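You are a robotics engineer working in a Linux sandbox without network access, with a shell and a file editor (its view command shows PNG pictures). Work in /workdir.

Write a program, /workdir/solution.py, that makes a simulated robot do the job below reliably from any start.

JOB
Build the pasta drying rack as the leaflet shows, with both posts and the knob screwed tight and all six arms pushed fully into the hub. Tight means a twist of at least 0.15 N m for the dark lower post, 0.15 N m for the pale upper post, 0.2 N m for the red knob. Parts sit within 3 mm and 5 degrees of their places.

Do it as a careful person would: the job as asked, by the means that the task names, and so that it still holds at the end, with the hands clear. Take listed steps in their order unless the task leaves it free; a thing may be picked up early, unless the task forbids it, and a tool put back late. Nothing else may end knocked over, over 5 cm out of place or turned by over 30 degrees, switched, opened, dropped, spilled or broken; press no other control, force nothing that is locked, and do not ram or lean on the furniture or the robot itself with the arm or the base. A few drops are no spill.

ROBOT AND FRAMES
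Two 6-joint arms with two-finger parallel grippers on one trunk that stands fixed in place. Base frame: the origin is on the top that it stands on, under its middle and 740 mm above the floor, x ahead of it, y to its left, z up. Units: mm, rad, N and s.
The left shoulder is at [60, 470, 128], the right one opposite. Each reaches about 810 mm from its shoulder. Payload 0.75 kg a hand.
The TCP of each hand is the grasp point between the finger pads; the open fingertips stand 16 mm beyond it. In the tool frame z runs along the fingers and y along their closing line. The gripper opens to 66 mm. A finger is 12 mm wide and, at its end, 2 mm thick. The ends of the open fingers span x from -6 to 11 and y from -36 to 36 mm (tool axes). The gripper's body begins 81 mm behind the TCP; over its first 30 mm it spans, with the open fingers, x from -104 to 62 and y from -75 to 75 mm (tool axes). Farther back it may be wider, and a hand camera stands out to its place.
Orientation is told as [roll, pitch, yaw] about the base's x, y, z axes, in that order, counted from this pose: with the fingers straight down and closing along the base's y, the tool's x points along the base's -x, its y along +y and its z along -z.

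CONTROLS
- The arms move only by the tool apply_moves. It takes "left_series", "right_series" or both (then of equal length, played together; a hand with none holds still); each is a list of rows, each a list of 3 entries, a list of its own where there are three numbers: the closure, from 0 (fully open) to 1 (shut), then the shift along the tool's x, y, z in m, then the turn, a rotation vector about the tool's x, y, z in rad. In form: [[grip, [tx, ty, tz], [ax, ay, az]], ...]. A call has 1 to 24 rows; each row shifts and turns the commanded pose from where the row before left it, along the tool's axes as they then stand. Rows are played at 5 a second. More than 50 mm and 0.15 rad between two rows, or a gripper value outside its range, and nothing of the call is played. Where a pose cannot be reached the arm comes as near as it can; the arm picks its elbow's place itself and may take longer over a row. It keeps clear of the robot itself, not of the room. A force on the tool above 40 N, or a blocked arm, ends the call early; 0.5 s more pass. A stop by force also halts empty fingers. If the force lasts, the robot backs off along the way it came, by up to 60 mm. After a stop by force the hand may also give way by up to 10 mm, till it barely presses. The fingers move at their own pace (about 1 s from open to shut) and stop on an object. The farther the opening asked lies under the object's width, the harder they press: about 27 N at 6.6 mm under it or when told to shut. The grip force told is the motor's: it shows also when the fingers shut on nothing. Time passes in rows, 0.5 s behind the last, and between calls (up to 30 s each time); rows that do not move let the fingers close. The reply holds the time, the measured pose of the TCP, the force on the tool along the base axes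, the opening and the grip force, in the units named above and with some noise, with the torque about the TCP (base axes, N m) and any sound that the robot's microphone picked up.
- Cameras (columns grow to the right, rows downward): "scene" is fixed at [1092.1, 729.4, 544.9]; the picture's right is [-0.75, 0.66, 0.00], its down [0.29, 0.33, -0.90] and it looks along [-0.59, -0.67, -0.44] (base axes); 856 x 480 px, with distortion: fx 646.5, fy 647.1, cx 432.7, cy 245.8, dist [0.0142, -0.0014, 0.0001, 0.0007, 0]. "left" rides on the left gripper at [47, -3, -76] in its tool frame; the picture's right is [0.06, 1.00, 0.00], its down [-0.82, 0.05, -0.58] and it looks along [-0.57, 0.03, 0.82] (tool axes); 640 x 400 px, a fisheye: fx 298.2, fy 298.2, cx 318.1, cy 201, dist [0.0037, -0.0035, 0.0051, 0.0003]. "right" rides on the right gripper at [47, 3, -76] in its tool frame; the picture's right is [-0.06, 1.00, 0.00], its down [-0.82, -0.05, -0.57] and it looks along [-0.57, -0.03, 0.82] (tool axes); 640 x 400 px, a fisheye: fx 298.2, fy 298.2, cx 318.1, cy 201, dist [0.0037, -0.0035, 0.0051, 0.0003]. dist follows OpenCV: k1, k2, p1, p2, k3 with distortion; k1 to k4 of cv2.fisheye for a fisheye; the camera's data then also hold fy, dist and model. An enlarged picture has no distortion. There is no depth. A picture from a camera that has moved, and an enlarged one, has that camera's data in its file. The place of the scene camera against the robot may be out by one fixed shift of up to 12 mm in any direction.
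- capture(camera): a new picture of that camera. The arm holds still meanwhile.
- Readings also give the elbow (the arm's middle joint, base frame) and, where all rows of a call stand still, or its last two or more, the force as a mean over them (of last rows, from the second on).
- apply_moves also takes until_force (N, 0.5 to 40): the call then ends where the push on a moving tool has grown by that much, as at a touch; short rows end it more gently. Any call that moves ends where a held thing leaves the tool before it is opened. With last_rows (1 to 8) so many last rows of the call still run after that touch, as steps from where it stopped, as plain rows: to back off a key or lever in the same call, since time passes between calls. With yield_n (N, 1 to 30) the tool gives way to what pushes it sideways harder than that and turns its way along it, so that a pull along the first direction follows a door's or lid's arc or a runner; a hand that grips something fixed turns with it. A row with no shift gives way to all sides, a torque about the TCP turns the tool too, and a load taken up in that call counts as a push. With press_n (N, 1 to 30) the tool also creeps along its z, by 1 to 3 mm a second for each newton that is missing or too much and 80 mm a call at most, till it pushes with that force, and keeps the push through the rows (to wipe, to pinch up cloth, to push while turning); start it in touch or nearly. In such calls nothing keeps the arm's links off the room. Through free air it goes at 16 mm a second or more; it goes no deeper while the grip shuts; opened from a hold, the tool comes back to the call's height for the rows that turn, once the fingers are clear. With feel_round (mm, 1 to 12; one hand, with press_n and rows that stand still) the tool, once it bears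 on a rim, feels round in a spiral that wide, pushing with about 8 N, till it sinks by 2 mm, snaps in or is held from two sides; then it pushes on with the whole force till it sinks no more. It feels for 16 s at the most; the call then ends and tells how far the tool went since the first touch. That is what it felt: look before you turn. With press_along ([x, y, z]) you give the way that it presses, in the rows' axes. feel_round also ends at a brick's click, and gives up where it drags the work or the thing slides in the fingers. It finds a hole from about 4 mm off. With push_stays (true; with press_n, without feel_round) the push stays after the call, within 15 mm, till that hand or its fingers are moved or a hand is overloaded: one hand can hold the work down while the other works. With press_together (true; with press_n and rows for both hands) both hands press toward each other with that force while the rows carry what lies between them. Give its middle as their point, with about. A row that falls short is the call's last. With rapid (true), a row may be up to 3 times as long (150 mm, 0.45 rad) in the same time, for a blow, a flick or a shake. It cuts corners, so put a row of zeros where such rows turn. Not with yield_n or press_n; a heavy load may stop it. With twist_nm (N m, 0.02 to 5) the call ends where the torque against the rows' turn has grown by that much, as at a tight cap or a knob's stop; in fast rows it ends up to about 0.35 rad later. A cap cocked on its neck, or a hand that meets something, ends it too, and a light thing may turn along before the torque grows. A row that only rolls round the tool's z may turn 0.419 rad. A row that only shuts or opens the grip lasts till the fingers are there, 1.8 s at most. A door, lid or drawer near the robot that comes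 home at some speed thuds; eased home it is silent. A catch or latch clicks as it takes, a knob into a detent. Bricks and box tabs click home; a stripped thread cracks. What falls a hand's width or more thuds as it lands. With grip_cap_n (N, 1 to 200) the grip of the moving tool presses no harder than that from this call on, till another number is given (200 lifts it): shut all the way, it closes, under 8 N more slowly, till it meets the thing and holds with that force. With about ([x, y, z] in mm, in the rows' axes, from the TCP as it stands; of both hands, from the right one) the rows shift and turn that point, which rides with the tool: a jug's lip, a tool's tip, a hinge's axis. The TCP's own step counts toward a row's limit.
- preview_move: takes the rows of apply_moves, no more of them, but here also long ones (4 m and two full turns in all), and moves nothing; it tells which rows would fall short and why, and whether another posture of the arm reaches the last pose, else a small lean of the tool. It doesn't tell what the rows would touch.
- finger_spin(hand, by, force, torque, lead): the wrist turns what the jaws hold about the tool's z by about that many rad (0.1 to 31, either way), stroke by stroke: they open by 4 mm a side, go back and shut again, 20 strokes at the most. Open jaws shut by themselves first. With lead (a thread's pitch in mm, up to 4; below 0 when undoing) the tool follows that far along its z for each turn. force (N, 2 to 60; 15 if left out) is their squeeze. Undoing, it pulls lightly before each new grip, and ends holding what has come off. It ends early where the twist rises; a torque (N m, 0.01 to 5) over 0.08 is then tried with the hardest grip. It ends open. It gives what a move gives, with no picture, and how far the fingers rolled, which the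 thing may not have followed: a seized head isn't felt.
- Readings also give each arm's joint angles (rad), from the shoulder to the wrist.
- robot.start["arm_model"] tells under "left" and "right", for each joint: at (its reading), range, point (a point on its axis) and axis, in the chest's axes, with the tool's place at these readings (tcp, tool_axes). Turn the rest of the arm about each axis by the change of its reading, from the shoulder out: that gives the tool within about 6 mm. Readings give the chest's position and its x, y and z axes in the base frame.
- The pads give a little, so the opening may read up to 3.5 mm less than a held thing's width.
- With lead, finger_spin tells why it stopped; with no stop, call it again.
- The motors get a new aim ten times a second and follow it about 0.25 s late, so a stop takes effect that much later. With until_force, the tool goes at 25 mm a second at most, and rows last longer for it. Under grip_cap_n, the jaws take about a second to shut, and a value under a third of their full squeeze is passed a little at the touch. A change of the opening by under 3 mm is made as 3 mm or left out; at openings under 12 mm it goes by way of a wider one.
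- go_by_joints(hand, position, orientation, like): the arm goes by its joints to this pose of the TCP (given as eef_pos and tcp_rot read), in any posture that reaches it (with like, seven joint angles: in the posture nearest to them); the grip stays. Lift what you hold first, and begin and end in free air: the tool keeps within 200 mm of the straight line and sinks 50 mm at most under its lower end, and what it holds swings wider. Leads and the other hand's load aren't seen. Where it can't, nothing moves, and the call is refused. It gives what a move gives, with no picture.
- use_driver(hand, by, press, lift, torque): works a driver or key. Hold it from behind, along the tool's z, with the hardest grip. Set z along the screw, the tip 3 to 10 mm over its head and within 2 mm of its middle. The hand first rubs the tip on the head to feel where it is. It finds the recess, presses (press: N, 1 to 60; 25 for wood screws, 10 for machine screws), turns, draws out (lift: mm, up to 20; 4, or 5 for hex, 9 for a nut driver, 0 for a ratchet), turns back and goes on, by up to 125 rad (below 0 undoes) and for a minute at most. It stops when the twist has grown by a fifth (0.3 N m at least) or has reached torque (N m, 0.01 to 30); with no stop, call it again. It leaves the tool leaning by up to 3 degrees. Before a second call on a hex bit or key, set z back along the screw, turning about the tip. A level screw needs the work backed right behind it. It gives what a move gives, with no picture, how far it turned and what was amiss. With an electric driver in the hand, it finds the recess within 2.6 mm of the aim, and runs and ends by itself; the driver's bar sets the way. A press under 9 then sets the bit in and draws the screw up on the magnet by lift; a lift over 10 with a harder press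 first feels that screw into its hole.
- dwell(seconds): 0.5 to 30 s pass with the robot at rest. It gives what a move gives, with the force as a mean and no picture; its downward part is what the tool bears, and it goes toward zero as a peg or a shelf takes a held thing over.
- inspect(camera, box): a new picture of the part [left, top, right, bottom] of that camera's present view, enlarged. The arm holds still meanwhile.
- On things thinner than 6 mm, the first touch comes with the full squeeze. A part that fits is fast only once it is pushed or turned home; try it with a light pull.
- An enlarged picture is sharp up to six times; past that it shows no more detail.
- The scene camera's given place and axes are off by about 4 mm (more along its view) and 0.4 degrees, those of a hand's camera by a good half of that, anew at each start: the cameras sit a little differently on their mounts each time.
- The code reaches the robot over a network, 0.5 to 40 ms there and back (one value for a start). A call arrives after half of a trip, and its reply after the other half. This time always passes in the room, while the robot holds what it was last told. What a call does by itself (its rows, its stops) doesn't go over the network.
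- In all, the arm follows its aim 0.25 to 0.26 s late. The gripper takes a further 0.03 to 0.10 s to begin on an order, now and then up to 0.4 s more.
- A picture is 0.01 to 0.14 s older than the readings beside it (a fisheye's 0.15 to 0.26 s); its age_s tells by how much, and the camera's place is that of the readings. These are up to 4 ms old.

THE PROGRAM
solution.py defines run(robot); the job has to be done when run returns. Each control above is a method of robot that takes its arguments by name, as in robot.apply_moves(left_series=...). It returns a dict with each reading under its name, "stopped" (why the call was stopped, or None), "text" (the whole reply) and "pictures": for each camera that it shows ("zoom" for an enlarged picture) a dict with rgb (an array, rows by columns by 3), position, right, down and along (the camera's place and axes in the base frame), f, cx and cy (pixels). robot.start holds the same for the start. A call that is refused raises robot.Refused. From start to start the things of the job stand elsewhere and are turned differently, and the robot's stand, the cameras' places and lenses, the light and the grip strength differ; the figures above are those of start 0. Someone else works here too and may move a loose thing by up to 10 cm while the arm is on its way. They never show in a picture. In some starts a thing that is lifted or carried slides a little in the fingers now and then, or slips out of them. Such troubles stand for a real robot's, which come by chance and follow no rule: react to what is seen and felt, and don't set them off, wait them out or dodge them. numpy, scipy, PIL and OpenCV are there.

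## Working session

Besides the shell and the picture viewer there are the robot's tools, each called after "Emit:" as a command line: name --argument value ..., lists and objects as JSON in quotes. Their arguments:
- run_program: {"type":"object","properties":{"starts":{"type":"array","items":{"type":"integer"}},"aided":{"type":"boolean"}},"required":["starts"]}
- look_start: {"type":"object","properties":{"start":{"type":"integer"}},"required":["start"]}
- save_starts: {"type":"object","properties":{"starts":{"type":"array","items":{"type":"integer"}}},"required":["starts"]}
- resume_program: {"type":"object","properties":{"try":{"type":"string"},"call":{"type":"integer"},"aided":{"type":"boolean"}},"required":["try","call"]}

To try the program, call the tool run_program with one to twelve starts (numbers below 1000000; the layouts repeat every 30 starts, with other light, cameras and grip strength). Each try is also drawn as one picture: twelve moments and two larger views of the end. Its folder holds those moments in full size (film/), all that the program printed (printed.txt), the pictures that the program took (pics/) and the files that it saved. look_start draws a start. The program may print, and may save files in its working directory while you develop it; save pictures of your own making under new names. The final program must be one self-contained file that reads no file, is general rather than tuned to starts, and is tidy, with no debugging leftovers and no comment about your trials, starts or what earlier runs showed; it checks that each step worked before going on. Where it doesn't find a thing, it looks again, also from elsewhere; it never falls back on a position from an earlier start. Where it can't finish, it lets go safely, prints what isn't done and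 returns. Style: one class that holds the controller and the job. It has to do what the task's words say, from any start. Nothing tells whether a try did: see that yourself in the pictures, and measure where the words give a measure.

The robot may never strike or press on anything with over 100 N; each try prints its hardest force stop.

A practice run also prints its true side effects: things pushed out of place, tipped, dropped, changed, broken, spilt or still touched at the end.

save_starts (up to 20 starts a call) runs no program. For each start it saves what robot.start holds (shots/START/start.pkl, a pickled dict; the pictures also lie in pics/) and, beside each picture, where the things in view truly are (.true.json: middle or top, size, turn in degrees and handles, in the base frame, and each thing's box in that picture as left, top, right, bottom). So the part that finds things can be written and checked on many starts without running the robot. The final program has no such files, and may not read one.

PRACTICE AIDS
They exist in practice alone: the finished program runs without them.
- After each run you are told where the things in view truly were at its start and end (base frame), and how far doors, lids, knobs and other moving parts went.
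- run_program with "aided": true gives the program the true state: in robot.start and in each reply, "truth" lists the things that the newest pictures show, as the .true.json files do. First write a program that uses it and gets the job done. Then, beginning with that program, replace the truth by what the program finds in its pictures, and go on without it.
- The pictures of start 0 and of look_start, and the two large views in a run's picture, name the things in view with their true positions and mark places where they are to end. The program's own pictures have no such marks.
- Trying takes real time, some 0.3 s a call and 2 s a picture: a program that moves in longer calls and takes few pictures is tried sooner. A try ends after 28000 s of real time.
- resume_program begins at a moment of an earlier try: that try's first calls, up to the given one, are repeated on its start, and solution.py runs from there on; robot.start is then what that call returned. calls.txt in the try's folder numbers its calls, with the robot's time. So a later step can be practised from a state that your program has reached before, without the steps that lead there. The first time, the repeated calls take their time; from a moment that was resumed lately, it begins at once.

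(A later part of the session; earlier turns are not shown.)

```bash
cd /workdir; cat src/n_handle.py src/r_job.py
```

```text
    # ------------------------------------------------------------ taking and setting down

    def plan_grasp(self, arm, body, goals, way=15 * EZ):
        """The easiest free grasp of a part that also brings it to one of the goal poses, coming from that far beside
        it, with the hand's camera looking along that way; or None."""
        poses, widths, costs = (np.array(column) for column in zip(*grasps(body)))
        tools = body.at @ poses
        costs = costs + np.max([joints_for(arm, t)[1] for t in (tools, backed(tools, 45), lifted(tools, 25))], axis=0)
        usable = np.flatnonzero(np.isfinite(costs))
        if not len(usable) or not len(goals):
            return None
        ends = goals[None] @ poses[usable, None]
        later = np.maximum(joints_for(arm, ends)[1], joints_for(arm, pose(way) @ ends)[1])
        later[ends[..., :3, 0] @ (way * [1, 1, 0]) < 0] = np.inf
        total = costs[usable] + later.min(1)
        for i in np.argsort(total)[:min(250, np.isfinite(total).sum())]:
            g = usable[i]
            opening = self.free_opening(arm, body, tools[g], widths[g])
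            if opening and self.free_goal(arm, ends[i], later[i], widths[g] + 14, [body], 4) is not None:
                return Record(arm=arm, pose=poses[g], width=widths[g], opening=opening, cost=total[i])
        return None

    def free_opening(self, arm, body, tool, width):
        """An opening with which the fingers can get to a grasp and close there without meeting anything, or None."""
        way, best = joints_for(arm, np.array([backed(tool, length) for length in (0, 8, 18, 30, 45)]))[0], None
        for gap in np.minimum(width + np.arange(0, 25, 6), FULL_OPENING):
            if self.clearances(arm, way[:1], gap, without=[body])[0] < 1.4:
                break
            if gap > width + 5 and self.clearances(arm, way, gap).min() > 1.4:
                best = gap
        return best if best and best >= min(width + 12, FULL_OPENING) else None

    def free_goal(self, arm, tools, costs, opening, without, most=40):
        """The index of the cheapest of the tool poses at which the hand is clear and can draw back, or None."""
        for i in np.argsort(costs)[:min(most, np.isfinite(costs).sum())]:
            way = joints_for(arm, np.array([tools[i], backed(tools[i], 20)]))[0]
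            if self.clearances(arm, way, opening, without=without).min() > 2.0:
                return i
        return None

    def near_view(self, arm, *bodies):
        return self.picture(arm.camera, np.vstack([apply(b.at, skin(b.kind)) for b in bodies]), 14.0)

    def far_view(self, *bodies):
        return self.picture(self.scene, np.vstack([apply(b.at, skin(b.kind)) for b in bodies]), 14.0)

    def unsettle(self, body, shift, turn_by):
        """Allows for a loose part having been shifted and turned on what it rests on."""
        on_side = abs(body.at[2, 2]) < 0.9
        rock, tilt = (0.25 * shift, 0.25 * turn_by) if on_side else (0.1, 0.1)
        own, spin = body.links[-1], turn_by * (on_side or body.kind in ("hub", "tray"))
        blur(own, (shift, shift, rock), (tilt, tilt, spin), about=apply(own.at @ inv(body.at), middle(body)))

    def take_stock(self):
        """Checks the loose things against new pictures, and seeks those that are not where they were. What is not found
        elsewhere is still taken to be in its old place."""
        for arm in self.arms:
            self.park(arm)
        far, fixed = self.far_views(), self.rack + [arm.load for arm in self.arms]
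        for things in (self.trays, [self.foot, self.dark, self.pale, self.hub, self.knob, *self.dowels]):
            doubted = []
            for body in (b for b in things if self.knows(b) and b not in fixed):
                self.unsettle(body, 0.7, 0.4)
                if not self.sees(body, far) and body.support[:, 1].max() >= 25:
                    doubted.append((body, body.links))
            for body, _ in doubted:
                self.forget(body)
            for body in (b for b in things if not self.knows(b)):
                self.find(body, far)
                say('sought', body.kind, self.knows(body), middle(body))
            for body, links in (pair for pair in doubted if not self.knows(pair[0])):
                body.links = links
                self.remember(body)

    def locate(self, body):
        """Measures a loose part anew. If it is not where it was, all cameras seek it."""
        if self.knows(body):
            self.unsettle(body, 3.0, 3.0)
            view = self.far_view(body)
            if self.find(body, [view]) if body is self.knob else self.sees(body, [view]):
                return
        self.forget(body)
        self.take_stock()
        if self.knows(body):
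            return
        far, side = self.far_views(), np.sign(body.at[1, 3])
        for arm in sorted((arm for arm in self.arms if not arm.load), key=lambda arm: -arm.side * side):
            for q in self.lookouts(arm):
                if self.clearances(arm, [q], arm.asked)[0] > 20 and self.route(arm, q):
                    self.travel(arm, q)
                    if self.find(body, [self.picture(arm.camera)], far):
                        self.park(arm)
                        return
            self.park(arm)
        raise RuntimeError(f"the {NAMES[body.kind]} is not to be found")

    def grip(self, body, grasp):
        """Closes the fingers on a part; tells whether they hold it."""
        arm = grasp.arm
        arm.asked = grasp.opening
        self.travel(arm, self.solved(arm, backed(body.at @ grasp.pose, 45)))
        for gap, doubt in ((14, 4.0), (0, 1.0)):
            before = middle(body)
            self.unsettle(body, doubt, doubt)
            if not self.sees(body, [self.near_view(arm, body)]):
                self.unsettle(body, 5.0, 3.0)
                if not self.sees(body, [self.picture(arm.camera), self.far_view(body)]):
                    self.forget(body)
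                    return False
            way = joints_for(arm, np.array([backed(body.at @ grasp.pose, length) for length in (0, 14)]))
            if norm(middle(body) - before) > 14 or not np.isfinite(way[1]).all():
                return False
            self.slide(arm, backed(body.at @ grasp.pose, gap), 8.0, 1.2)
        self.set_fingers(arm, 0.0)
        if not grasp.width - 5 < arm.opening < grasp.width + 3:
            self.set_fingers(arm, grasp.opening)
            self.slide(arm, backed(arm.joints.at, 40))
            return False
        return True

    def attach(self, arm, body):
        """The closing fingers centre a part between them and turn its axis parallel to the pads."""
        hold, own = inv(arm.joints.at) @ body.at, body.links[-1]
        axis = hold[:3, 2]
        pinched = hold[:3, 3] - axis * (hold[:3, 3] @ axis)
        hold = shifted(turned(hold, swing(axis, unit(axis * [1, 0, 1])), pinched), -EY * pinched[1])
        reset(own, hold)
        blur(own, (1.2, 0.4, 1.2), (1.0, 2.0, 1.0), about=np.zeros(3))
        body.links, arm.load = [arm.joints, own], body
        self.place_parts()

    def holds(self, arm):
        return arm.load is not None and arm.opening > 5.0

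    def release(self, arm, opening, parent=None):
        """Opens the fingers; the part stays where it is, on its own or as a part of the parent."""
        body, own = arm.load, arm.load.links[-1]
        reset(own, body.at if parent is None else inv(parent.at) @ body.at)
        body.links, arm.load = [own] if parent is None else [*parent.links, own], None
        self.set_fingers(arm, opening)

    def look_at_load(self, arm, rack=()):
        """Measures how a part sits in the fingers, in which it may have slid, and the rack under it. Tells whether
        they were seen."""
        body = arm.load
        for shift, tilt in ((0.7, 1.0), (5.0, 8.0), (8.0, 16.0)):
            blur(body.links[-1], (shift, 0.1, shift), (0.2 * tilt, tilt, 0.2 * tilt), about=np.zeros(3))
            if rack:
                blur(self.foot.links[0], (shift, shift, 0.05), (0.03, 0.03, 0))
            points = np.vstack([apply(b.at, skin(b.kind)) for b in (body, *rack[-1:])])
            points = points[points[:, 2] > body.at[2, 3] - 75] if rack else points
            views = [self.picture(camera, points, 14.0) for camera in (arm.camera, self.scene)]
            if not self.holds(arm):
                raise RuntimeError(f"the {NAMES[body.kind]} slipped out of the fingers")
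            seen = self.look([body, *rack], views)
            if body in seen and len(seen) > bool(rack):
                return True
        return False

    def take(self, body, grasp):
        """Grips and lifts a part; tells whether the fingers got it."""
        arm = grasp.arm
        if not self.grip(body, grasp):
            self.park(arm)
            return False
        self.attach(arm, body)
        self.slide(arm, lifted(arm.joints.at, 25), 5.0)
        self.look_at_load(arm)
        return True

    def best_grasp(self, body, goals, way, arms):
        plans = [plan for plan in (self.plan_grasp(arm, body, goals, way) for arm in arms) if plan]
        return min(plans, key=lambda plan: plan.cost, default=None)

    def free_rests(self, body, arms):
        """Some poses, each with its rolls, in which a part would lie clear of everything and near one of the arms."""
        others, rests = [b for b in self.parts + self.fixtures if b is not body], []
        for arm in arms:
            for place in np.mgrid[250:560:25, -475:476:25, 0:1].reshape(3, -1).T:
                toward = (arm.shoulder - place)[:2]
                for angle in rad(np.arange(-90, 91, 30)) if 230 < norm(toward) < 560 else ():
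                    at = shifted(lying(body.kind, azimuth(toward) + angle), place + EZ * floor_under(others, place))
                    rests.append((at, abs(norm(toward) - 380) / 8))
        poses, costs = (np.array(column) for column in zip(*rests))
        points = skin(body.kind) @ poses[:, :3, :3].swapaxes(1, 2) + poses[:, None, :3, 3]
        points[..., 2] = points[..., 2].min(1, keepdims=True) + 12
        room = np.min([distance(b, points).min(1) for b in others], axis=0)
        best = []
        for at in (poses[i] for i in np.argsort(costs - np.minimum(room, 45)) if room[i] > 11):
            if len(best) < 28 and all(norm(at[:3, 3] - old[:3, 3]) > 70 or at[:3, 2] @ old[:3, 2] < 0.95 for old in best):
                best.append(at)
        return [spun(at, 6 if body is self.hub else 24) for at in best]

    def plan_transfer(self, body, goals, way, arms):
        """A grasp and the poses on the table from which the part can then be brought to one of the goals; or None."""
        options = []
        for rests in self.free_rests(body, arms):
            first = self.best_grasp(body, rests, 15 * EZ, [arm for arm in self.arms if not arm.load])
            body.at = rests[0]
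            second = first and self.best_grasp(body, goals, way, arms)
            self.place_parts()
            options += [(first.cost + second.cost, first, rests)] if second else []
            if len(options) == 5:
                break
        return min(options, key=lambda option: option[0])[1:] if options else None

    def fetch(self, body, choices, way=15 * EZ, arms=None):
        """Picks a part up so that it can be brought to a goal pose, from the first of several sets that allows it, and
        returns the arm that holds it. A part that lies awkwardly is first laid down in a better way."""
        arms = arms or self.arms
        self.take_stock()
        for _ in range(6):
            self.locate(body)
            grasp = next(filter(None, (self.best_grasp(body, goals, way, arms) for goals in choices)), None)
            say('grasp', body.kind, grasp and (grasp.arm.name, round(grasp.cost, 1), grasp.width, grasp.opening, round(np.degrees(np.arccos(-grasp.pose[2, 2]))), inv(grasp.pose)[:3, 3], (body.at @ grasp.pose)[2, :3]))
            if grasp:
                if self.take(body, grasp):
                    return grasp.arm
                continue
            transfer = self.plan_transfer(body, choices[-1], way, arms)
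            say('transfer', transfer and (transfer[0].arm.name, round(transfer[0].cost, 1), round(np.degrees(np.arccos(-transfer[0].pose[2, 2]))), transfer[1][0][:3, 3], transfer[1][0][:3, 2]))
            if not transfer:
                self.forget(body)
            elif self.take(body, transfer[0]):
                self.put_down(transfer[0].arm, transfer[1])
        raise RuntimeError(f"the {NAMES[body.kind]} cannot be picked up")

    def put_down(self, arm, goals):
        """Lays the load down at the handiest of the goal poses."""
        body, width = arm.load, arm.opening
        tools = goals @ inv(body.links[-1].at)
        costs = np.maximum(joints_for(arm, tools)[1], joints_for(arm, lifted(tools, 15))[1])
        best = self.free_goal(arm, tools, costs + 2 * np.abs(tools[:, 2, 1]), width + 14, [body], 150)
        if best is None:
            raise RuntimeError(f"there is no free place for the {NAMES[body.kind]}")
        self.travel(arm, self.solved(arm, lifted(tools[best], 15)))
        self.look_at_load(arm)
        tool = goals[best] @ inv(body.links[-1].at)
        self.slide(arm, lifted(tool, 4), 5.0, 1.2)
        self.lower(arm, lifted(tool, -2.0))
        self.release(arm, width + 16)
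        reset(body.links[-1], goals[best])
        allow_for_rest(body, 5.0)
        self.slide(arm, backed(arm.joints.at, 20), 8.0)
        self.park(arm)

    def lower(self, arm, tool, stride=2.5, times=1):
        """Slides toward a pose against some resistance, harder each time, but learns nothing lasting from that."""
        lead = arm.lead
        for _ in range(times):
            if self.glide([(arm, self.line(arm, tool))], stride):
                break
        arm.lead = lead

    # ------------------------------------------------------------ the job

    def withdraw(self):
        """After a mishap: notes what has slipped out of the hands, and takes them out of the way."""
        for arm in self.arms:
            self.call("dwell", seconds=0.5)
            if arm.load and not self.holds(arm):
                body = arm.load
                self.release(arm, 30)
                self.forget(body)
            elif arm.load in self.dowels and self.hub in self.rack:
                for hole in (hole for hole in range(6) if arm.load and self.depth_in(arm.load, hole) > 2):
                    self.leave_in_hole(arm, hole)
            elif not arm.load and arm.asked < 1 and arm.opening > 5:
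                self.set_fingers(arm, arm.opening + 20)
        for arm in self.arms:
            self.park(arm)

    def persist(self, step, *arguments):
        """Does a step, and begins it anew after a mishap."""
        for tries_left in range(4, -1, -1):
            try:
                return step(*arguments)
            except RuntimeError as trouble:
                say('TROUBLE', step.__name__, trouble, traceback.format_exc()[-900:] if tries_left == 4 else '')
                if not tries_left:
                    raise
                self.withdraw()

    def build_stand(self):
        self.survey()
        self.persist(self.place_foot)
        for body in (self.dark, self.pale, self.hub, self.knob):
            self.persist(self.mount, body)
            if body is self.hub:
                self.rise += self.height_over_seat(body)
                self.withdraw()
            else:
                self.persist(self.screw_tight, body)
            say('DONE', body.kind, self.rise, tt(self, body.kind))
            checkpoint(self, body.kind)
```

```bash
cd /workdir; cat src/p_rack.py; cat exp/common.py exp/e22.py; cat tools/hooks.py tools/replay.py tools/lg.py
```

```text
    # ------------------------------------------------------------ the place of the rack

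    def site_cost(self, site):
        """How awkward the work on a rack at this site would be."""
        costs = [ease_at(arm, site + np.outer(heights, EZ)) for arm, heights in ((self.left, (200, 290)), (self.right, (100, 300)))]
        spokes = [ease_at(arm, [site + EZ * 227 + heading(rad(a)) * 130 * arm.side for a in (50, 110)]) for arm in self.arms]
        return np.minimum(np.r_[costs, spokes], 25).sum() + 6 * np.exp(-self.foot_room(site) / 15)

    def foot_room(self, site):
        """The gap between a foot at this site and the nearest thing that is not part of the rack."""
        gaps = [tray_distance(apply(inv(b.at), site)) if b.kind == "tray" else distance(b, site + EZ * 12)
                for b in self.parts + self.fixtures if b not in self.rack]
        return min(gaps + [700 - site[0]]) - SPAN["foot"][2]

    def best_sites(self):
        """Sites to which the foot has a free straight way, the best first, with what is gained by going there."""
        here = self.foot.at[:3, 3]
        room = min(self.foot_room(here) - 1, 10)
        sites = [site for site in np.mgrid[350:540:20, -120:121:20, 0:1].reshape(3, -1).T + EZ * here[2]
                 if min(self.foot_room(here + (site - here) * s) for s in np.linspace(0.1, 1, 10)) > room]
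        now = self.site_cost(here)
        return sorted(((now - self.site_cost(site), site) for site in sites), key=lambda pair: -pair[0])

    def place_foot(self):
        """Draws the foot by its stud to where both hands can work on the rack."""
        for _ in range(9):
            self.locate(self.foot)
            choices = [(gain, site) for gain, site in self.best_sites() if gain > 1.5]
            plans = (self.plan_drag(site) for _, site in choices[:8] + choices[8::6])
            plan = next((plan for plan in plans if plan is not None), None)
            if plan is None:
                return
            self.drag(*plan)

    def plan_drag(self, site):
        way = site - self.foot.at[:3, 3]
        options = [(arm, tool, cost) for arm in self.arms for tool, _, cost in grasps(self.foot)]
        totals = [cost + joints_for(arm, np.array([backed(self.foot.at @ tool, 45)] + [
            shifted(self.foot.at @ tool, way * s) for s in np.linspace(0, 1, 6)]))[1].max() for arm, tool, cost in options]
        for i in np.argsort(totals)[:min(40, np.isfinite(totals).sum())]:
            arm, tool = options[i][0], self.foot.at @ options[i][1]
            ends = [backed(end, length) for end in (tool, shifted(tool, way)) for length in (0, 20, 45)]
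            path = [shifted(tool, way * s) for s in np.linspace(0, 1, 8)]
            if (self.clearances(arm, joints_for(arm, np.array(ends[:3]))[0], 30).min() > 1.0
                    and self.clearances(arm, joints_for(arm, np.array(path + ends[3:]))[0], 30, without=self.rack).min() > 3):
                return Record(arm=arm, pose=options[i][1], width=8, opening=30), site
        return None

    def drag(self, grasp, site):
        arm, foot = grasp.arm, self.foot
        if self.grip(foot, grasp):
            start, way = arm.joints.at, site - foot.at[:3, 3]
            self.lower(arm, shifted(start, way), 8.0, 3)
            self.relax(arm)
            moved = (arm.joints.at - start)[:3, 3] * [1, 1, 0]
            self.set_fingers(arm, grasp.opening)
            reset(foot.links[0], shifted(foot.at, moved))
            blur(foot.links[0], (6, 6, 0.5), (0.15, 0.15, 0))
            self.place_parts()
            self.slide(arm, backed(lifted(arm.joints.at, 3), 40))
            self.sees(foot, [self.near_view(arm, foot), self.far_view(foot)])
        self.park(arm)

    # ------------------------------------------------------------ stacking and screwing

    def look_at_rack(self, arm, body):
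        """Measures the rack's upper end anew, with the part that is on top."""
        stack = self.rack[-3:]
        for doubt in (1.5, 11.0):
            blur(self.foot.links[0], (doubt, doubt, 0.05), (0.03, 0.03, 0))
            top = apply(body.at, [0, 0, SPAN[body.kind][1]])
            window = top + np.array([[x, y, z] for x in (-22, 22) for y in (-22, 22) for z in (-60, 35)])
            if body in self.look(stack, [self.picture(arm.camera, window), self.picture(self.scene, window)]):
                return
        raise RuntimeError(f"the {NAMES[body.kind]} is not seen on the rack")

    def height_over_seat(self, body):
        return (inv(self.foot.at) @ body.at)[2, 3] - SEATS[body.kind][0] - self.rise

    def sits_on_stud(self, body, axes=np.eye(3)):
        """Looks whether a part that is out of the hand rests on the rack's stud, and if so counts it to the rack."""
        self.forget(body)
        own = body.links[-1]
        reset(own, pose(EZ * (SEATS[body.kind][0] + self.rise + THREADS[body.kind]), axes))
        blur(own, (0.3, 0.3, 1.5), (0.5, 0.5, 8 * (body is self.hub)))
        blur(self.foot.links[0], (1.0, 1.0, 0.05), (0.03, 0.03, 0))
        body.links = [*self.foot.links, own]
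        self.remember(body)
        views = [self.near_view(arm, body) for arm in self.arms if norm((arm.joints.at - body.at)[:3, 3]) < 200]
        seen = self.sees(body, views + [self.far_view(body)], self.rack[-2:])
        say('sits', seen, self.height_over_seat(body), own.at[:2, 3], np.degrees(own.at[:2, 2]))
        if seen and self.height_over_seat(body) < THREADS[body.kind] + 3:
            self.rack.append(body)
        else:
            self.forget(body)
        return body in self.rack

    def set_on_stud(self, arm):
        """Lowers the load onto the rack's stud and lets go of it there."""
        body, name = arm.load, NAMES[arm.load.kind]
        seat, tip = np.array(SEATS[body.kind]) + self.rise
        rest, hold = seat + THREADS[body.kind], body.links[-1]
        goals = self.foot.at @ seat_poses(body.kind)
        tools = goals @ inv(hold.at)
        costs = np.maximum(joints_for(arm, tools)[1], joints_for(arm, lifted(tools, tip + 16 - rest))[1])
        best = self.free_goal(arm, tools, costs, arm.opening + 14, [body])
        if best is None:
            self.put_down(arm, np.vstack(self.free_rests(body, [arm])))
            raise RuntimeError(f"the {name} cannot be brought to its place as it is held")
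        axes = (inv(self.foot.at) @ goals[best])[:3, :3]

        def tool_at(height):
            return self.foot.at @ pose(EZ * height, axes) @ inv(hold.at)

        def look():
            if not self.look_at_load(arm, self.rack):
                raise RuntimeError(f"the {name} is not seen over its stud")

        self.travel(arm, self.solved(arm, tool_at(tip + 16)))
        for _ in range(5):
            for height in (tip + 5, tip + 3):
                look()
                self.slide(arm, tool_at(height), 5.0, 0.7, hold.at[:3, 3])
            say('hover', (inv(self.foot.at) @ body.at)[:3, 3], np.degrees(body.at[:2, 2]))
            self.lower(arm, tool_at(rest - 3))
            look()
            say('down', (inv(self.foot.at) @ body.at)[:3, 3], np.degrees(body.at[:2, 2]), arm.force)
            if self.height_over_seat(body) < rest - seat + min(2.5, (tip - rest) / 2):
                break
            self.slide(arm, lifted(arm.joints.at, tip + 8 - seat - self.height_over_seat(body)), 4.0)
        else:
            raise RuntimeError(f"the {name} does not go onto its stud")
        self.release(arm, arm.opening + 20)
        self.slide(arm, backed(arm.joints.at, 25), 8.0)
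        if not self.sits_on_stud(body, axes):
            raise RuntimeError(f"the {name} did not stay on its stud")

    def mount(self, body):
        """Gets a part onto the rack from wherever it is."""
        self.locate(self.foot)
        if self.knows(body) or not self.sits_on_stud(body):
            holder = next((arm for arm in self.arms if arm.load is body), None)
            if holder:
                self.look_at_load(holder)
            self.set_on_stud(holder or self.fetch(body, [self.foot.at @ seat_poses(body.kind)]))

    def plan_stroke(self, body):
        """The arm and the tool poses, from the part's collar, of the best clockwise stroke."""
        height, width = COLLARS[body.kind]
        collar, options = pose(apply(body.at, EZ * height)), []
        for arm in self.arms:
            q, costs = joints_for(arm, collar @ CONES)
            costs = np.maximum(costs, joints_for(arm, backed(collar @ CONES, 8))[1])
            for t, up in np.ndindex(costs.shape[:2]):
                usable = costs[t, up] < 5.5
                if usable.sum() > 5:
                    usable[usable] = self.clearances(arm, q[t, up, usable], width + 24, without=[body]) > 5
                joined = usable & np.roll(usable, 1) & (np.abs(q[t, up] - np.roll(q[t, up], 1, 0)).max(1) < 0.5)
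                for first in np.flatnonzero(usable & ~joined):
                    steps = (first + np.arange(STEPS)) % STEPS
                    steps = steps[:1 + np.argmin(np.r_[joined[steps[1:]], False])]
                    options.append(((len(steps) - 1) / (1 + TILTS[t] / 40), arm, CONES[t, up, steps]))
        worth, arm, tools = max(options, key=lambda option: option[0], default=(0, None, None))
        if worth < 2.5:
            raise RuntimeError(f"no hand can turn the {NAMES[body.kind]}")
        return arm, tools

    def hold_foot(self, arm, beside):
        """Presses a fingertip on the foot, clear of the other arm's postures; tells whether a way was found."""
        places = [pose(self.foot.at[:3, 3] + heading(rad(a) * arm.side) * 52 + EZ * 25) for a in range(40, 181, 20)]
        tools = (np.array(places)[:, None] @ backed(CONES[2:].reshape(-1, 4, 4), 13)).reshape(-1, 4, 4)
        tilts = np.arccos(-tools[:, 2, 2])
        apart = norm((backed(tools, 110) - self.foot.at)[:, :2, 3], axis=1)
        costs = np.maximum(joints_for(arm, lifted(tools, -15))[1], joints_for(arm, lifted(tools, 25))[1])
        costs += tilts ** 2 + 8 * np.exp(-apart / 50)
        order = np.argsort(costs)[:np.isfinite(costs).sum()]
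        for some in (order[first:first + 20] for first in range(0, len(order), 20)):
            room = np.min([self.clearances(arm, joints_for(arm, lifted(tools[some], z))[0], 0, None, [self.foot], beside)
                           for z in (0, 25)], axis=0)
            if room.max() > 11:
                tool = tools[some[np.argmax(room > 11)]]
                self.set_fingers(arm, 0.0)
                self.travel(arm, self.solved(arm, lifted(tool, 22)))
                self.slide(arm, lifted(tool, 6), 8.0, 3.0)
                self.lower(arm, lifted(tool, -16), 5.0)
                return True
        return False

    def turn_once(self, arm, tools, opening):
        """Grips at the first of the tool poses, goes through the others, lets go and returns."""
        if norm((arm.joints.at - tools[0])[:3, 3]) > 2.2:
            self.slide(arm, tools[0], 6.0, 2.2)
        lead, arm.asked = arm.lead, 0.0
        self.glide([(arm, list(self.solved(arm, tools[1:])))], 15.0)
        say('  end', arm.joints.at[:3, 3] - tools[-1][:3, 3], 'T', arm.torque, 'F', arm.force, arm.opening)
        arm.lead, arm.asked = lead, opening
        self.glide([(arm, list(self.solved(arm, tools[::-1])))], 20.0)

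    def screw_tight(self, body):
        """Turns a part, stroke by stroke, till it goes down no more and the fingers have slipped on it."""
        height, width = COLLARS[body.kind]
        self.locate(self.foot)
        arm, stroke = self.plan_stroke(body)
        say('stroke', arm.name, len(stroke), np.degrees(np.arccos(-stroke[0][2, 2])))

        def tools():
            poses = pose(apply(body.at, EZ * height)) @ stroke
            poses = poses[np.isfinite(joints_for(arm, poses)[1])]
            if len(poses) < max(3, len(stroke) / 2):
                raise RuntimeError(f"the {NAMES[body.kind]} has got out of reach")
            return poses

        self.park(arm.other)
        arm.asked = width + 24
        self.travel(arm, self.solved(arm, backed(tools()[0], 8)))
        self.look_at_rack(arm, body)
        held = self.hold_foot(arm.other, self.solved(arm, tools())[::2])
        say('held', held, arm.other.force, arm.other.joints.at[:3, 3])
        self.look_at_rack(arm, body)
        advance, gap, futile = PITCH * (len(stroke) - 1) / STEPS, self.height_over_seat(body), 0
        for _ in range(int(THREADS[body.kind] / advance) + 10):
            count = int(np.clip((gap - 0.5) / advance, 2, 3)) if held else 1
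            for _ in range(count):
                self.turn_once(arm, tools(), width + 24)
            blur(body.links[-1], (0.1, 0.1, 2.0), (0.1, 0.1, 0))
            self.look_at_rack(arm, body)
            gap, before = self.height_over_seat(body), gap
            say('gap', count, gap, self.foot.at[:3, 3], body.links[-1].at[:2, 3], np.degrees(body.links[-1].at[:2, 2]))
            futile = futile + count if gap < 1.5 and before - gap < 0.4 * advance * count else 0
            if futile >= 2:
                break
        else:
            raise RuntimeError(f"the {NAMES[body.kind]} does not go down its thread")
        self.rise += gap
        if held:
            self.slide(arm.other, lifted(arm.other.joints.at, 25), 6.0)
            self.park(arm.other)
        self.park(arm)
def from_truth(c,robot,rng=np.random.default_rng(0)):
    T=robot.start['truth']; T=T['things'] if isinstance(T,dict) else T
    for b in truth_bodies(T):
        at=shifted(b.at,np.r_[rng.normal(0,1,2),0])
        c.add_body(b.kind,at,(6,6,0.3),(0.1,0.1,2 if b.kind in('arm','hub','tray') else 0))
    for side in (1,-1):
        D=sorted([b for b in c.parts if b.kind=='arm' and b.at[1,3]*side>0],key=lambda b:b.at[0,3])
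        if len(D)==3 and not any(b.kind=='tray' and b.at[1,3]*side>0 for b in c.fixtures):
            x=unit((D[2].at-D[0].at)[:3,3]*[1,1,0]); c.add_body('tray',pose(D[1].at[:3,3]*[1,1,0]-46*x,frame(EZ,x)),(6,6,0.3),(0.1,0.1,2))
    for t in T:
        if 'leaflet' in t['name']:
            R=turn(EZ*rad(wrap(t['yaw']-90,180))); c.add_body('leaflet',pose(np.r_[t['centre'][:2],0]+R[:,0]*96.5,R),0,0)
    return T
def report(c):
    for a in c.arms: say(a.name,'off',np.degrees(a.joints.errors[:6]),'wan',np.degrees(a.joints.errors[6:]),'sd',np.degrees(np.sqrt(np.diag(c.belief.covariance)[a.joints.index][:6])),'mount',a.camera.links[-1].at[:3,3])
def get(c,kind): return [b for b in c.parts if b.kind==kind][0]
def prelude(robot):
    c=RackBuilder(robot); T=from_truth(c,robot)
    for a in c.arms: c.take_bearings(a); c.calibrate_mount(a); c.park(a)
    things=c.parts+[b for b in c.fixtures if b.kind=='tray']
    V=[c.picture(c.scene,np.array([[x,y,z] for x in(330,690) for y in ys for z in (0,60)],float)) for ys in ((130,450),(-130,130),(-450,-130))]
    c.look(things,V)
    for a in c.arms:
        for q in c.lookouts(a): c.travel(a,q); c.look(things,[c.picture(a.camera)])
        c.park(a)
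    report(c); return c

def tt(c,word):
    t=[t for t in truth(c) if word in t['name']]
    return [(x['centre'],x['yaw'],x['tilt'],x['foot_top_z']) for x in t]
def st(c,a,*w): say(*w,'tool',a.joints.at[:3,3],'z',a.joints.at[:3,2],'q6 %.2f'%a.q[5],'F',a.force,'T',a.torque,'open',a.opening,a.squeeze)

STARTS={0: [334, 253, 274, 389, -625, 207], 1: [368, 254, 220, 344, -86, 219], 2: [362, 389, 296, 392, -619, 206], 3: [307, 331, 333, 290, 3, 218], 4: [352, 226, 252, 373, -656, 209], 5: [288, 303, 349, 396, -610, 205], 6: [314, 164, 266, 345, -80, 219], 7: [312, 168, 252, 366, -666, 206], 8: [399, 430, 248, 394, -614, 206], 9: [270, 763, 270, 371, -659, 206], 10: [396, 327, 249, 397, -605, 208], 11: [205, 696, 294, 380, -643, 210], 12: [430, 384, 221, 347, -70, 219], 13: [316, 275, 323, 400, -601, 205], 14: [386, 320, 253, 384, -635, 206], 15: [348, 233, 220, 335, -116, 219], 16: [290, 302, 350, 348, -64, 218], 17: [232, 786, 260, 392, -620, 209], 18: [303, 289, 343, 286, -53, 273], 19: [373, 296, 252, 385, -634, 206]}
def dow(c):
    T=tt(c,'arm'); H=tt(c,'hub')
    if not H: return 'nohub'
    h=np.array(H[0][0]); return 'hub',H[0],[('r %.1f az %.0f'%(norm((t[0]-h)[:2]),np.degrees(azimuth(t[0]-h))),t[0][2],t[3]) for t in T if t[0][2]>100],'low',[t[0] for t in T if t[0][2]<18]
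def dow(c):
    T=tt(c,'arm'); H=tt(c,'hub')
    if not H: return 'nohub'
    h=np.array(H[0][0]); out=[]
    for t in T:
        if t[0][2]>100:
            d=np.array(t[0])-h; az=azimuth(d); off=wrap(az-rad(H[0][1]),rad(60))
            out.append('az%.0f r%.1f lat%.1f z%.0f yaw%.0f t%d'%(np.degrees(az),norm(d[:2]),off*norm(d[:2]),t[0][2],wrap(t[1]-H[0][1],60),t[2]))
    return 'hub %s | '%(H[0][:3],)+' | '.join(out)+' low %s'%[t[0] for t in T if t[0][2]<18]
def start_number(robot):
    return min(STARTS,key=lambda k:norm(np.array(STARTS[k])-np.r_[robot.start['left_eef_pos'],robot.start['right_eef_pos']]))
def watch(c,f):
    if not isinstance(f,str):
        if not WATCH_PUSH or f%6: return
        c.look_at_hub(c.arms,c.holes)
    w=c.hole_way(c.holes[0]); F=[round(float(a.force@np.cross(EZ,heading(a.q[0]))/(a.side*w@np.cross(EZ,heading(a.q[0])))),1) for a in c.arms]
    say('WATCH',f,'hub',c.hub.at[:3,3].round(1),'yaw %.1f'%np.degrees(azimuth(w)),'depth',np.array([c.tip_in_hole(c.spokes[k],k)[2] for k in c.holes]).round(1),'off80',*[np.array([m@np.cross(EZ,c.hole_way(k)),m[2]]).round(1) for k in c.holes for m in [-c.on_spoke(k,80)[1]]],'F',F,'|F|',[round(float(norm(a.force))) for a in c.arms])
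WATCH_PUSH=True; RackBuilder.watch=watch
def main(robot):
    global OVERLAY
    c=RackBuilder(robot); n=start_number(robot); say('start',n)
    def first_roll(s,arm,hole):
        return -arm.side*rad(39)*(n%2==1 and len(s.spokes)==(0,3)[int(arm.side<0)])
    type(c).first_roll=first_roll
    c.build_stand(); OVERLAY=True
    c.fit_spokes(); say('END',dow(c))
import time,traceback,pickle,os
np.set_printoptions(precision=2,suppress=True,linewidth=220)
LOG=[]; TXT=open('log.txt','w'); BASE=[0]; KEEP_PICS=False; OVERLAY=False
def say(*a):
    print('[%d]'%(len(LOG)+BASE[0]),*[('%.2f'%x if isinstance(x,float) else x) for x in a],file=TXT); TXT.flush()
_call=RackBuilder.call
def call(self,name,**kw):
    t0=time.time(); r=_call(self,name,**kw); t0=time.time()-t0
    d={k:v for k,v in r.items() if k not in('pictures','truth')}; d['call']=name; d['real']=t0; d['kw']=kw; d['n']=len(LOG)+1+BASE[0]
    d['aim']=[a.aim.copy() for a in self.arms]; d['q']=[a.q.copy() for a in self.arms]; d['lead']=[a.lead.copy() for a in self.arms]
    if KEEP_PICS: d['pics']=r.get('pictures')
    LOG.append(d); self.reply={k:v for k,v in r.items() if k!='pictures'}
    if 'heard' in r['text'] or 'sound' in r['text'].lower(): say('  TEXT',[l for l in r['text'].split('\n') if 'heard' in l or 'sound' in l.lower()])
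    if r.get('stopped'): say('  STOP',r['stopped'])
    return r
RackBuilder.call=call
_look=RackBuilder.look
def look(self,bodies,views):
    views=[v for v in views if v is not None]; before=[b.at.copy() for b in bodies]; tools=[a.joints.at.copy() for a in self.arms]
    t=time.time(); r=_look(self,bodies,views); n=len(LOG)+BASE[0]
    say('  look %.1fs'%(time.time()-t),' '.join('%s%s%s'%(b.kind,'+' if b in r else '-',getattr(b,'support',np.zeros(0)).astype(int).tolist())+('%s'%(b.at[:3,3]-p[:3,3]).round(1) if len(bodies)<4 else '') for b,p in zip(bodies,before)).replace(', ','/') if len(bodies)<6 else '%d of %d'%(len(r),len(bodies)),'tool',*['%.1f'%norm(a.joints.at[:3,3]-p[:3,3]) for a,p in zip(self.arms,tools)])
    if OVERLAY and views:
        ims=[draw(v,chained(v.links),[b for b in bodies]) for v in views]; ims=[cv2.resize(i,(int(i.shape[1]*560/i.shape[0]),560)) for i in ims]
        cv2.imwrite('look_%04d.jpg'%n,np.hstack(ims),[1,85])
    return r
RackBuilder.look=look
def checkpoint(c,name):
    r=c.robot; c.robot=None; n=len(LOG)+BASE[0]; pickle.dump((n,c.__dict__),open('state_%s.pkl'%name,'wb')); c.robot=r; say('CHECKPOINT',name,n)
def resumed(robot,path):
    c=RackBuilder.__new__(RackBuilder); BASE[0],d=pickle.load(open(path,'rb')); c.__dict__.update(d); c.robot=robot
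    for a in c.arms: a.sent=a.asked
    return c
def truth(c,cam='scene'):
    T=c.call('capture',camera=cam).get('truth',[]); T=T['things'] if isinstance(T,dict) else T
    return T
def tell(c,*words):
    say('truth',[(t['name'],t['centre'],t['yaw'],t['tilt']) for t in truth(c) if any(w in t['name'] for w in words)])
def run(robot):
    t=time.time(); pickle.dump(robot.start,open('start.pkl','wb'))
    try: main(robot)
    except Exception: say(traceback.format_exc()); print(traceback.format_exc()[-300:])
    say('real',time.time()-t); pickle.dump(LOG,open('log.pkl','wb'))
_explore=RackBuilder.explore
def explore(self,arm,*a):
    t=time.time(); r=_explore(self,arm,*a); say('explore',arm.name,r and len(r),'%.1fs'%(time.time()-t)); return r
RackBuilder.explore=explore
# python3 tools/replay.py RUN CALL METHOD [skip [checkpoint 'code using c']] -> scratch/rp_RUN_CALL.pkl = (builder dict, args) on entering METHOD once CALL calls are made
import sys,os,pickle,json,glob
run,N,method=sys.argv[1],int(sys.argv[2]),sys.argv[3]; skip=[int(sys.argv[4]) if len(sys.argv)>4 else 0]
D='/workdir/runs/'+run; W='/workdir/scratch/rp_%s_%d'%(run,N); os.makedirs(W,exist_ok=True); os.chdir(W); RUN=run
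exec(compile(open(D+'/solution.py').read(),D+'/solution.py','exec'))
REC=pickle.load(open(D+'/log.pkl','rb')); FILES=[f for f in sorted(glob.glob(D+'/pics/*.png'),key=lambda f:int(os.path.basename(f).split('_')[0])) if not os.path.basename(f).startswith('000')]
class Rep:
    Refused=KeyError
    def __init__(s):
        s.start=pickle.load(open(D+'/start.pkl' if os.path.exists(D+'/start.pkl') else '/workdir/shots/%s/start.pkl'%RUN.split('start')[1],'rb')); s.i=0
    def __getattr__(s,name):
        if name.startswith('__'): raise AttributeError(name)
        def f(**kw):
            pic=('inspect','capture')
            if name not in pic and REC[s.i]['call'] in pic: return dict([d for d in REC[:s.i] if d['call'] not in pic][-1])
            while name in pic and REC[s.i]['call'] not in pic: ME[0].note_readings(REC[s.i]); s.i+=1
            d=dict(REC[s.i]); s.i+=1; POS[0]=s.i
            if name in('inspect','capture'):
                p=FILES.pop(0); j=json.load(open(p[:-3]+'json')); j['rgb']=cv2.imread(p)[...,::-1].copy(); d['pictures']={os.path.basename(p)[:-4].split('_')[1]:j}
            return d
        return f
_m=getattr(RackBuilder,method)
def hook(self,*a,**k):
    if POS[0]>=N:
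        if skip[0]==0:
            self.robot=None; pickle.dump((self.__dict__,a,k),open(W+'.pkl','wb')); print('saved at',POS[0],flush=True); os._exit(0)
        skip[0]-=1
    return _m(self,*a,**k)
setattr(RackBuilder,method,hook); checkpoint=lambda *a:None
ME=[None]; POS=[0]; _c=RackBuilder.call
def call2(self,*a,**k): ME[0]=self; return _c(self,*a,**k)
RackBuilder.call=call2; R=Rep()
if len(sys.argv)>5:
    c=resumed(R,D+'/state_%s.pkl'%sys.argv[5]); R.i=POS[0]=BASE[0]; del FILES[:sum(d['call'] in('inspect','capture') for d in REC[:R.i])]
    RackBuilder.build_stand=lambda s:None; RackBuilder.__init__=lambda s,r:s.__dict__.update(c.__dict__); exec(sys.argv[6])
else: main(R)
import sys,time,copy; sys.path.insert(0,'/workdir/tools'); import dv; dv.load(globals()); exec(open('tools/draw.py').read()); exec(open('tools/fake.py').read())
def state(path):
    c=RackBuilder.__new__(RackBuilder); n,d=pickle.load(open(path,'rb')); c.__dict__.update(d); return c
def log(run): return pickle.load(open(f'runs/{run}/log.pkl','rb'))
def rp(name):
    c=RackBuilder.__new__(RackBuilder); d,a,k=pickle.load(open(f'scratch/rp_{name}.pkl','rb')); c.__dict__.update(d); return c,a,k
```

```bash
cd /workdir; cp -r src scratch/src_ctx8; for n in 3 5 8 9 10 11 14 16 17 19 0 2; do echo "== $n"; grep -E "TROUBLE|PAIR DONE|CAUGHT|CHECKPOINT (knob)|^.[0-9]+. real" runs/026_start$n/log.txt | cut -c1-130; done
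```

```text
== 3
[282] TROUBLE mount the upper post does not go onto its stud Traceback (most recent call last):
[366] TROUBLE mount the upper post does not go onto its stud 
[460] TROUBLE mount the upper post does not go onto its stud 
[555] TROUBLE mount the upper post does not go onto its stud 
[644] TROUBLE mount the upper post does not go onto its stud 
[644] real 1591.62
== 5
[562] CHECKPOINT knob 562
[597] CAUGHT left 5 az 83 twist -39 rho 39
[642] CAUGHT right 2 az -97 twist 0 rho 0
[700] TROUBLE fit_pair the hub or a wooden arm at it is not seen where it should be Traceback (most recent call last):
[745] TROUBLE fit_pair the hub or a wooden arm at it is not seen where it should be 
[849] TROUBLE fit_pair the wooden arm cannot be picked up 
[882] TROUBLE fit_pair the wooden arm is not to be found 
[953] TROUBLE fit_pair the wooden arm cannot be picked up 
[953] real 2878.92
== 8
[517] CHECKPOINT knob 517
[551] CAUGHT left 0 az 86 twist 0 rho 0
[595] CAUGHT right 3 az -94 twist 0 rho 0
[648] TROUBLE fit_pair a wooden arm has not gone all the way into the hub Traceback (most recent call last):
[765] PAIR DONE 0 hub ([394.0, 2.0, 232.0], 104.0, 0) | az45 r81.3 lat0.7 z228 yaw1 t12 | az-135 r81.3 lat0.7 z228 yaw1 t12 low []
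[806] CAUGHT left 1 az 104 twist 0 rho 0
[854] CAUGHT right 4 az -77 twist 0 rho 0
[861] TROUBLE fit_pair a wooden arm did not stay in its hole Traceback (most recent call last):
[955] TROUBLE fit_pair a wooden arm does not go into its hole 
[1013] CAUGHT right 4 az -76 twist 0 rho -8
[1062] TROUBLE fit_pair the hub or a wooden arm at it is not seen where it should be 
[1111] TROUBLE fit_pair the hub or a wooden arm at it is not seen where it should be 
[1161] TROUBLE fit_pair the hub or a wooden arm at it is not seen where it should be 
[1161] real 3352.79
== 9
[500] CHECKPOINT knob 500
[546] CAUGHT LATE left 5 twist -66
[606] CAUGHT right 2 az -61 twist 0 rho -7
[649] TROUBLE fit_pair the hub or a wooden arm at it is not seen where it should be Traceback (most recent call last):
[715] TROUBLE turn_on the hub or a wooden arm at it is not seen where it should be Traceback (most recent call last):
[725] TROUBLE turn_on the hub or a wooden arm at it is not seen where it should be 
[731] TROUBLE turn_on the hub or a wooden arm at it is not seen where it should be 
[745] TROUBLE turn_on the hub or a wooden arm at it is not seen where it should be 
[761] TROUBLE turn_on the hub or a wooden arm at it is not seen where it should be 
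[761] real 2461.92
== 10
[280] TROUBLE mount the upper post does not go onto its stud Traceback (most recent call last):
[493] TROUBLE screw_tight the knob is not seen on the rack Traceback (most recent call last):
[505] TROUBLE screw_tight the knob is not seen on the rack 
[516] TROUBLE screw_tight the knob is not seen on the rack 
[527] TROUBLE screw_tight the knob is not seen on the rack 
[538] TROUBLE screw_tight the knob is not seen on the rack 
[538] real 1667.34
== 11
[280] TROUBLE mount the upper post does not go onto its stud Traceback (most recent call last):
[397] TROUBLE mount the upper post does not go onto its stud 
[503] TROUBLE mount the upper post does not go onto its stud 
[543] TROUBLE mount the upper post did not stay on its stud 
[857] CHECKPOINT knob 857
[941] CAUGHT LATE left 2 twist -120
[988] CAUGHT right 5 az -80 twist 0 rho -7
[1038] TROUBLE fit_pair a wooden arm has not gone all the way into the hub Traceback (most recent call last):
[1049] TROUBLE fit_pair the hub or a wooden arm at it is not seen where it should be 
[1096] TROUBLE fit_pair a wooden arm has not gone all the way into the hub 
[1107] TROUBLE fit_pair the hub or a wooden arm at it is not seen where it should be 
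[1118] TROUBLE fit_pair the hub or a wooden arm at it is not seen where it should be 
[1118] real 3220.39
== 14
[530] CHECKPOINT knob 530
[591] CAUGHT left 5 az 90 twist 0 rho -0
[636] CAUGHT right 2 az -90 twist 0 rho -0
[686] TROUBLE fit_pair a wooden arm has not gone all the way into the hub Traceback (most recent call last):
[743] TROUBLE fit_pair the hub or a wooden arm at it is not seen where it should be 
[815] TROUBLE turn_on the hub or a wooden arm at it is not seen where it should be Traceback (most recent call last):
[827] TROUBLE turn_on the hub or a wooden arm at it is not seen where it should be 
[841] TROUBLE turn_on the hub or a wooden arm at it is not seen where it should be 
[856] TROUBLE turn_on the hub or a wooden arm at it is not seen where it should be 
[872] TROUBLE turn_on the hub or a wooden arm at it is not seen where it should be 
[872] real 2815.02
== 16
[475] CHECKPOINT knob 475
[513] CAUGHT left 0 az 77 twist 0 rho 1
[554] CAUGHT right 3 az -103 twist 0 rho 0
[647] PAIR DONE 0 hub ([446.0, 16.0, 232.0], 104.0, 0) | az44 r82.0 lat0.0 z229 yaw0 t12 | az-135 r81.3 lat0.7 z228 yaw0 t11 low [
[687] CAUGHT left 1 az 104 twist 0 rho 0
[738] CAUGHT right 4 az -75 twist 0 rho -15
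[839] TROUBLE turn_on a wooden arm does not stand straight Traceback (most recent call last):
[898] PAIR DONE 1 hub ([450.0, 12.0, 232.0], 47.0, 0) | az-13 r82.0 lat0.5 z228 yaw0 t12 | az167 r82.0 lat0.5 z227 yaw1 t11 | az48
[936] TROUBLE fit_pair the hub or the wooden arm before it is not seen Traceback (most recent call last):
[963] CAUGHT left 2 az 108 twist 0 rho 15
[1010] CAUGHT right 5 az -71 twist 0 rho -23
[1072] TROUBLE turn_on the hub or a wooden arm at it is not seen where it should be Traceback (most recent call last):
[1085] TROUBLE turn_on the hub or a wooden arm at it is not seen where it should be 
[1099] TROUBLE turn_on the hub or a wooden arm at it is not seen where it should be 
[1124] TROUBLE turn_on the hub or a wooden arm at it is not seen where it should be 
[1153] TROUBLE turn_on the hub or a wooden arm at it is not seen where it should be 
[1153] real 3410.77
== 17
[513] CHECKPOINT knob 513
[603] CAUGHT LATE left 0 twist -93
[651] CAUGHT right 3 az -109 twist 0 rho 0
[697] TROUBLE fit_pair a wooden arm has not gone all the way into the hub Traceback (most recent call last):
[742] TROUBLE fit_pair the hub or a wooden arm at it is not seen where it should be 
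[809] TROUBLE turn_on the hub or a wooden arm at it is not seen where it should be Traceback (most recent call last):
[819] TROUBLE turn_on the hub or a wooden arm at it is not seen where it should be 
[825] TROUBLE turn_on the hub or a wooden arm at it is not seen where it should be 
[831] TROUBLE turn_on the hub or a wooden arm at it is not seen where it should be 
[837] TROUBLE turn_on the hub or a wooden arm at it is not seen where it should be 
[837] real 2585.77
== 19
[298] TROUBLE mount the upper post does not go onto its stud Traceback (most recent call last):
[397] TROUBLE mount the upper post does not go onto its stud 
[510] TROUBLE mount the upper post does not go onto its stud 
[623] TROUBLE mount the upper post does not go onto its stud 
[733] TROUBLE mount the upper post does not go onto its stud 
[733] real 1839.73
== 0
[532] CHECKPOINT knob 532
[574] CAUGHT left 5 az 112 twist 0 rho -0
[664] CAUGHT right 2 az -68 twist 0 rho -15
[765] PAIR DONE 0 hub ([424.0, -11.0, 232.0], 164.0, 0) | az45 r81.3 lat0.7 z227 yaw0 t8 | az-136 r82.0 lat0.0 z227 yaw0 t13 low [
[806] CAUGHT LATE left 0 twist -27
[855] CAUGHT right 3 az -75 twist 0 rho -15
[930] TROUBLE turn_on the hub or a wooden arm at it is not seen where it should be Traceback (most recent call last):
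[976] TROUBLE turn_on the hub or a wooden arm at it is not seen where it should be 
[1002] TROUBLE turn_on the hub or a wooden arm at it is not seen where it should be 
[1022] TROUBLE turn_on the hub or a wooden arm at it is not seen where it should be 
[1037] TROUBLE turn_on the hub or a wooden arm at it is not seen where it should be 
[1037] real 3137.43
== 2
[475] CHECKPOINT knob 475
[510] CAUGHT left 5 az 77 twist 0 rho -0
[554] CAUGHT right 2 az -103 twist 0 rho -0
[598] TROUBLE fit_pair the hub or a wooden arm at it is not seen where it should be Traceback (most recent call last):
[644] TROUBLE fit_pair the hub or a wooden arm at it is not seen where it should be 
[688] TROUBLE fit_pair the hub or a wooden arm at it is not seen where it should be 
[731] TROUBLE fit_pair the hub or a wooden arm at it is not seen where it should be 
[777] TROUBLE fit_pair the hub or a wooden arm at it is not seen where it should be 
[777] real 2596.01
```

```bash
cd /workdir; cat tools/draw.py; cat tools/dv.py; du -sh runs; df -h . | tail -1
```

```text
def draw(view,camera,bodies,scale=1,gamma=0.75,box=None,col=(0,255,0)):
    im=(255*(view.rgb[:,:,::-1]/255.)**gamma).astype('u1'); im=cv2.resize(im,None,fx=scale,fy=scale,interpolation=cv2.INTER_CUBIC)
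    eye=camera[:3,3]
    for b in bodies:
        step=max(0.6,norm(middle(b)-eye)/view.focal[0]*7/scale)
        o=outline(b.kind,apply(inv(b.at),eye),step); P=apply(b.at,o.point); v=~hidden(P,eye,bodies)
        for u,r in zip((project(view,camera,P)[v]+0.5)*scale-0.5,o.rim[v]):
            if np.abs(u).max()<1e4: cv2.circle(im,(int(u[0]*16),int(u[1]*16)),14,col if r else (255,0,255),-1,cv2.LINE_AA,4)
    return im
def truth_bodies(T):
    out=[]
    for t in T:
        c=np.array(t['centre'],float); n=t['name']; y=rad(t['yaw']); k={'marble foot':'foot','six-sided hub':'hub','wooden arm':'arm','dark lower post':'dark','pale upper post':'pale','red knob':'knob','blue parts tray':'tray'}.get(n)
        if k is None: continue
        if k=='arm': c[2]=23; out.append(part(k,link(pose(c,frame(heading(y),EZ)))))
        elif k=='tray': out.append(part(k,link(pose([c[0],c[1],0],turn(EZ*(y-np.pi/2))))))
        elif t['tilt']<3: out.append(part(k,link(pose([c[0],c[1],t['foot_top_z'][0]],turn(EZ*y)))))
    return out
def alltruth(s):
    th={}
    for c in ['scene','left','right']:
        for t in json.load(open(f'/workdir/shots/{s}/pics/000_{c}.true.json'))['things']: th[(t['name'],tuple(t['centre']))]=t
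    return list(th.values())
import json,pickle
# dev helpers: load library + logs
import sys,os,glob,pickle,json
ROOT='/workdir'
def source(upto='z'):
    return '\n'.join(open(f).read() for f in sorted(glob.glob(ROOT+'/src/*.py')) if os.path.basename(f)[0]<=upto)
def load(g,upto='y'):
    open(ROOT+'/scratch/lib.py','w').write(source(upto)); exec(compile(source(upto),ROOT+'/scratch/lib.py','exec'),g)
    g['np'].set_printoptions(precision=2,suppress=True,linewidth=200)
5.5G	runs
/dev/vda        252G  7.3G   74G   9% /
```

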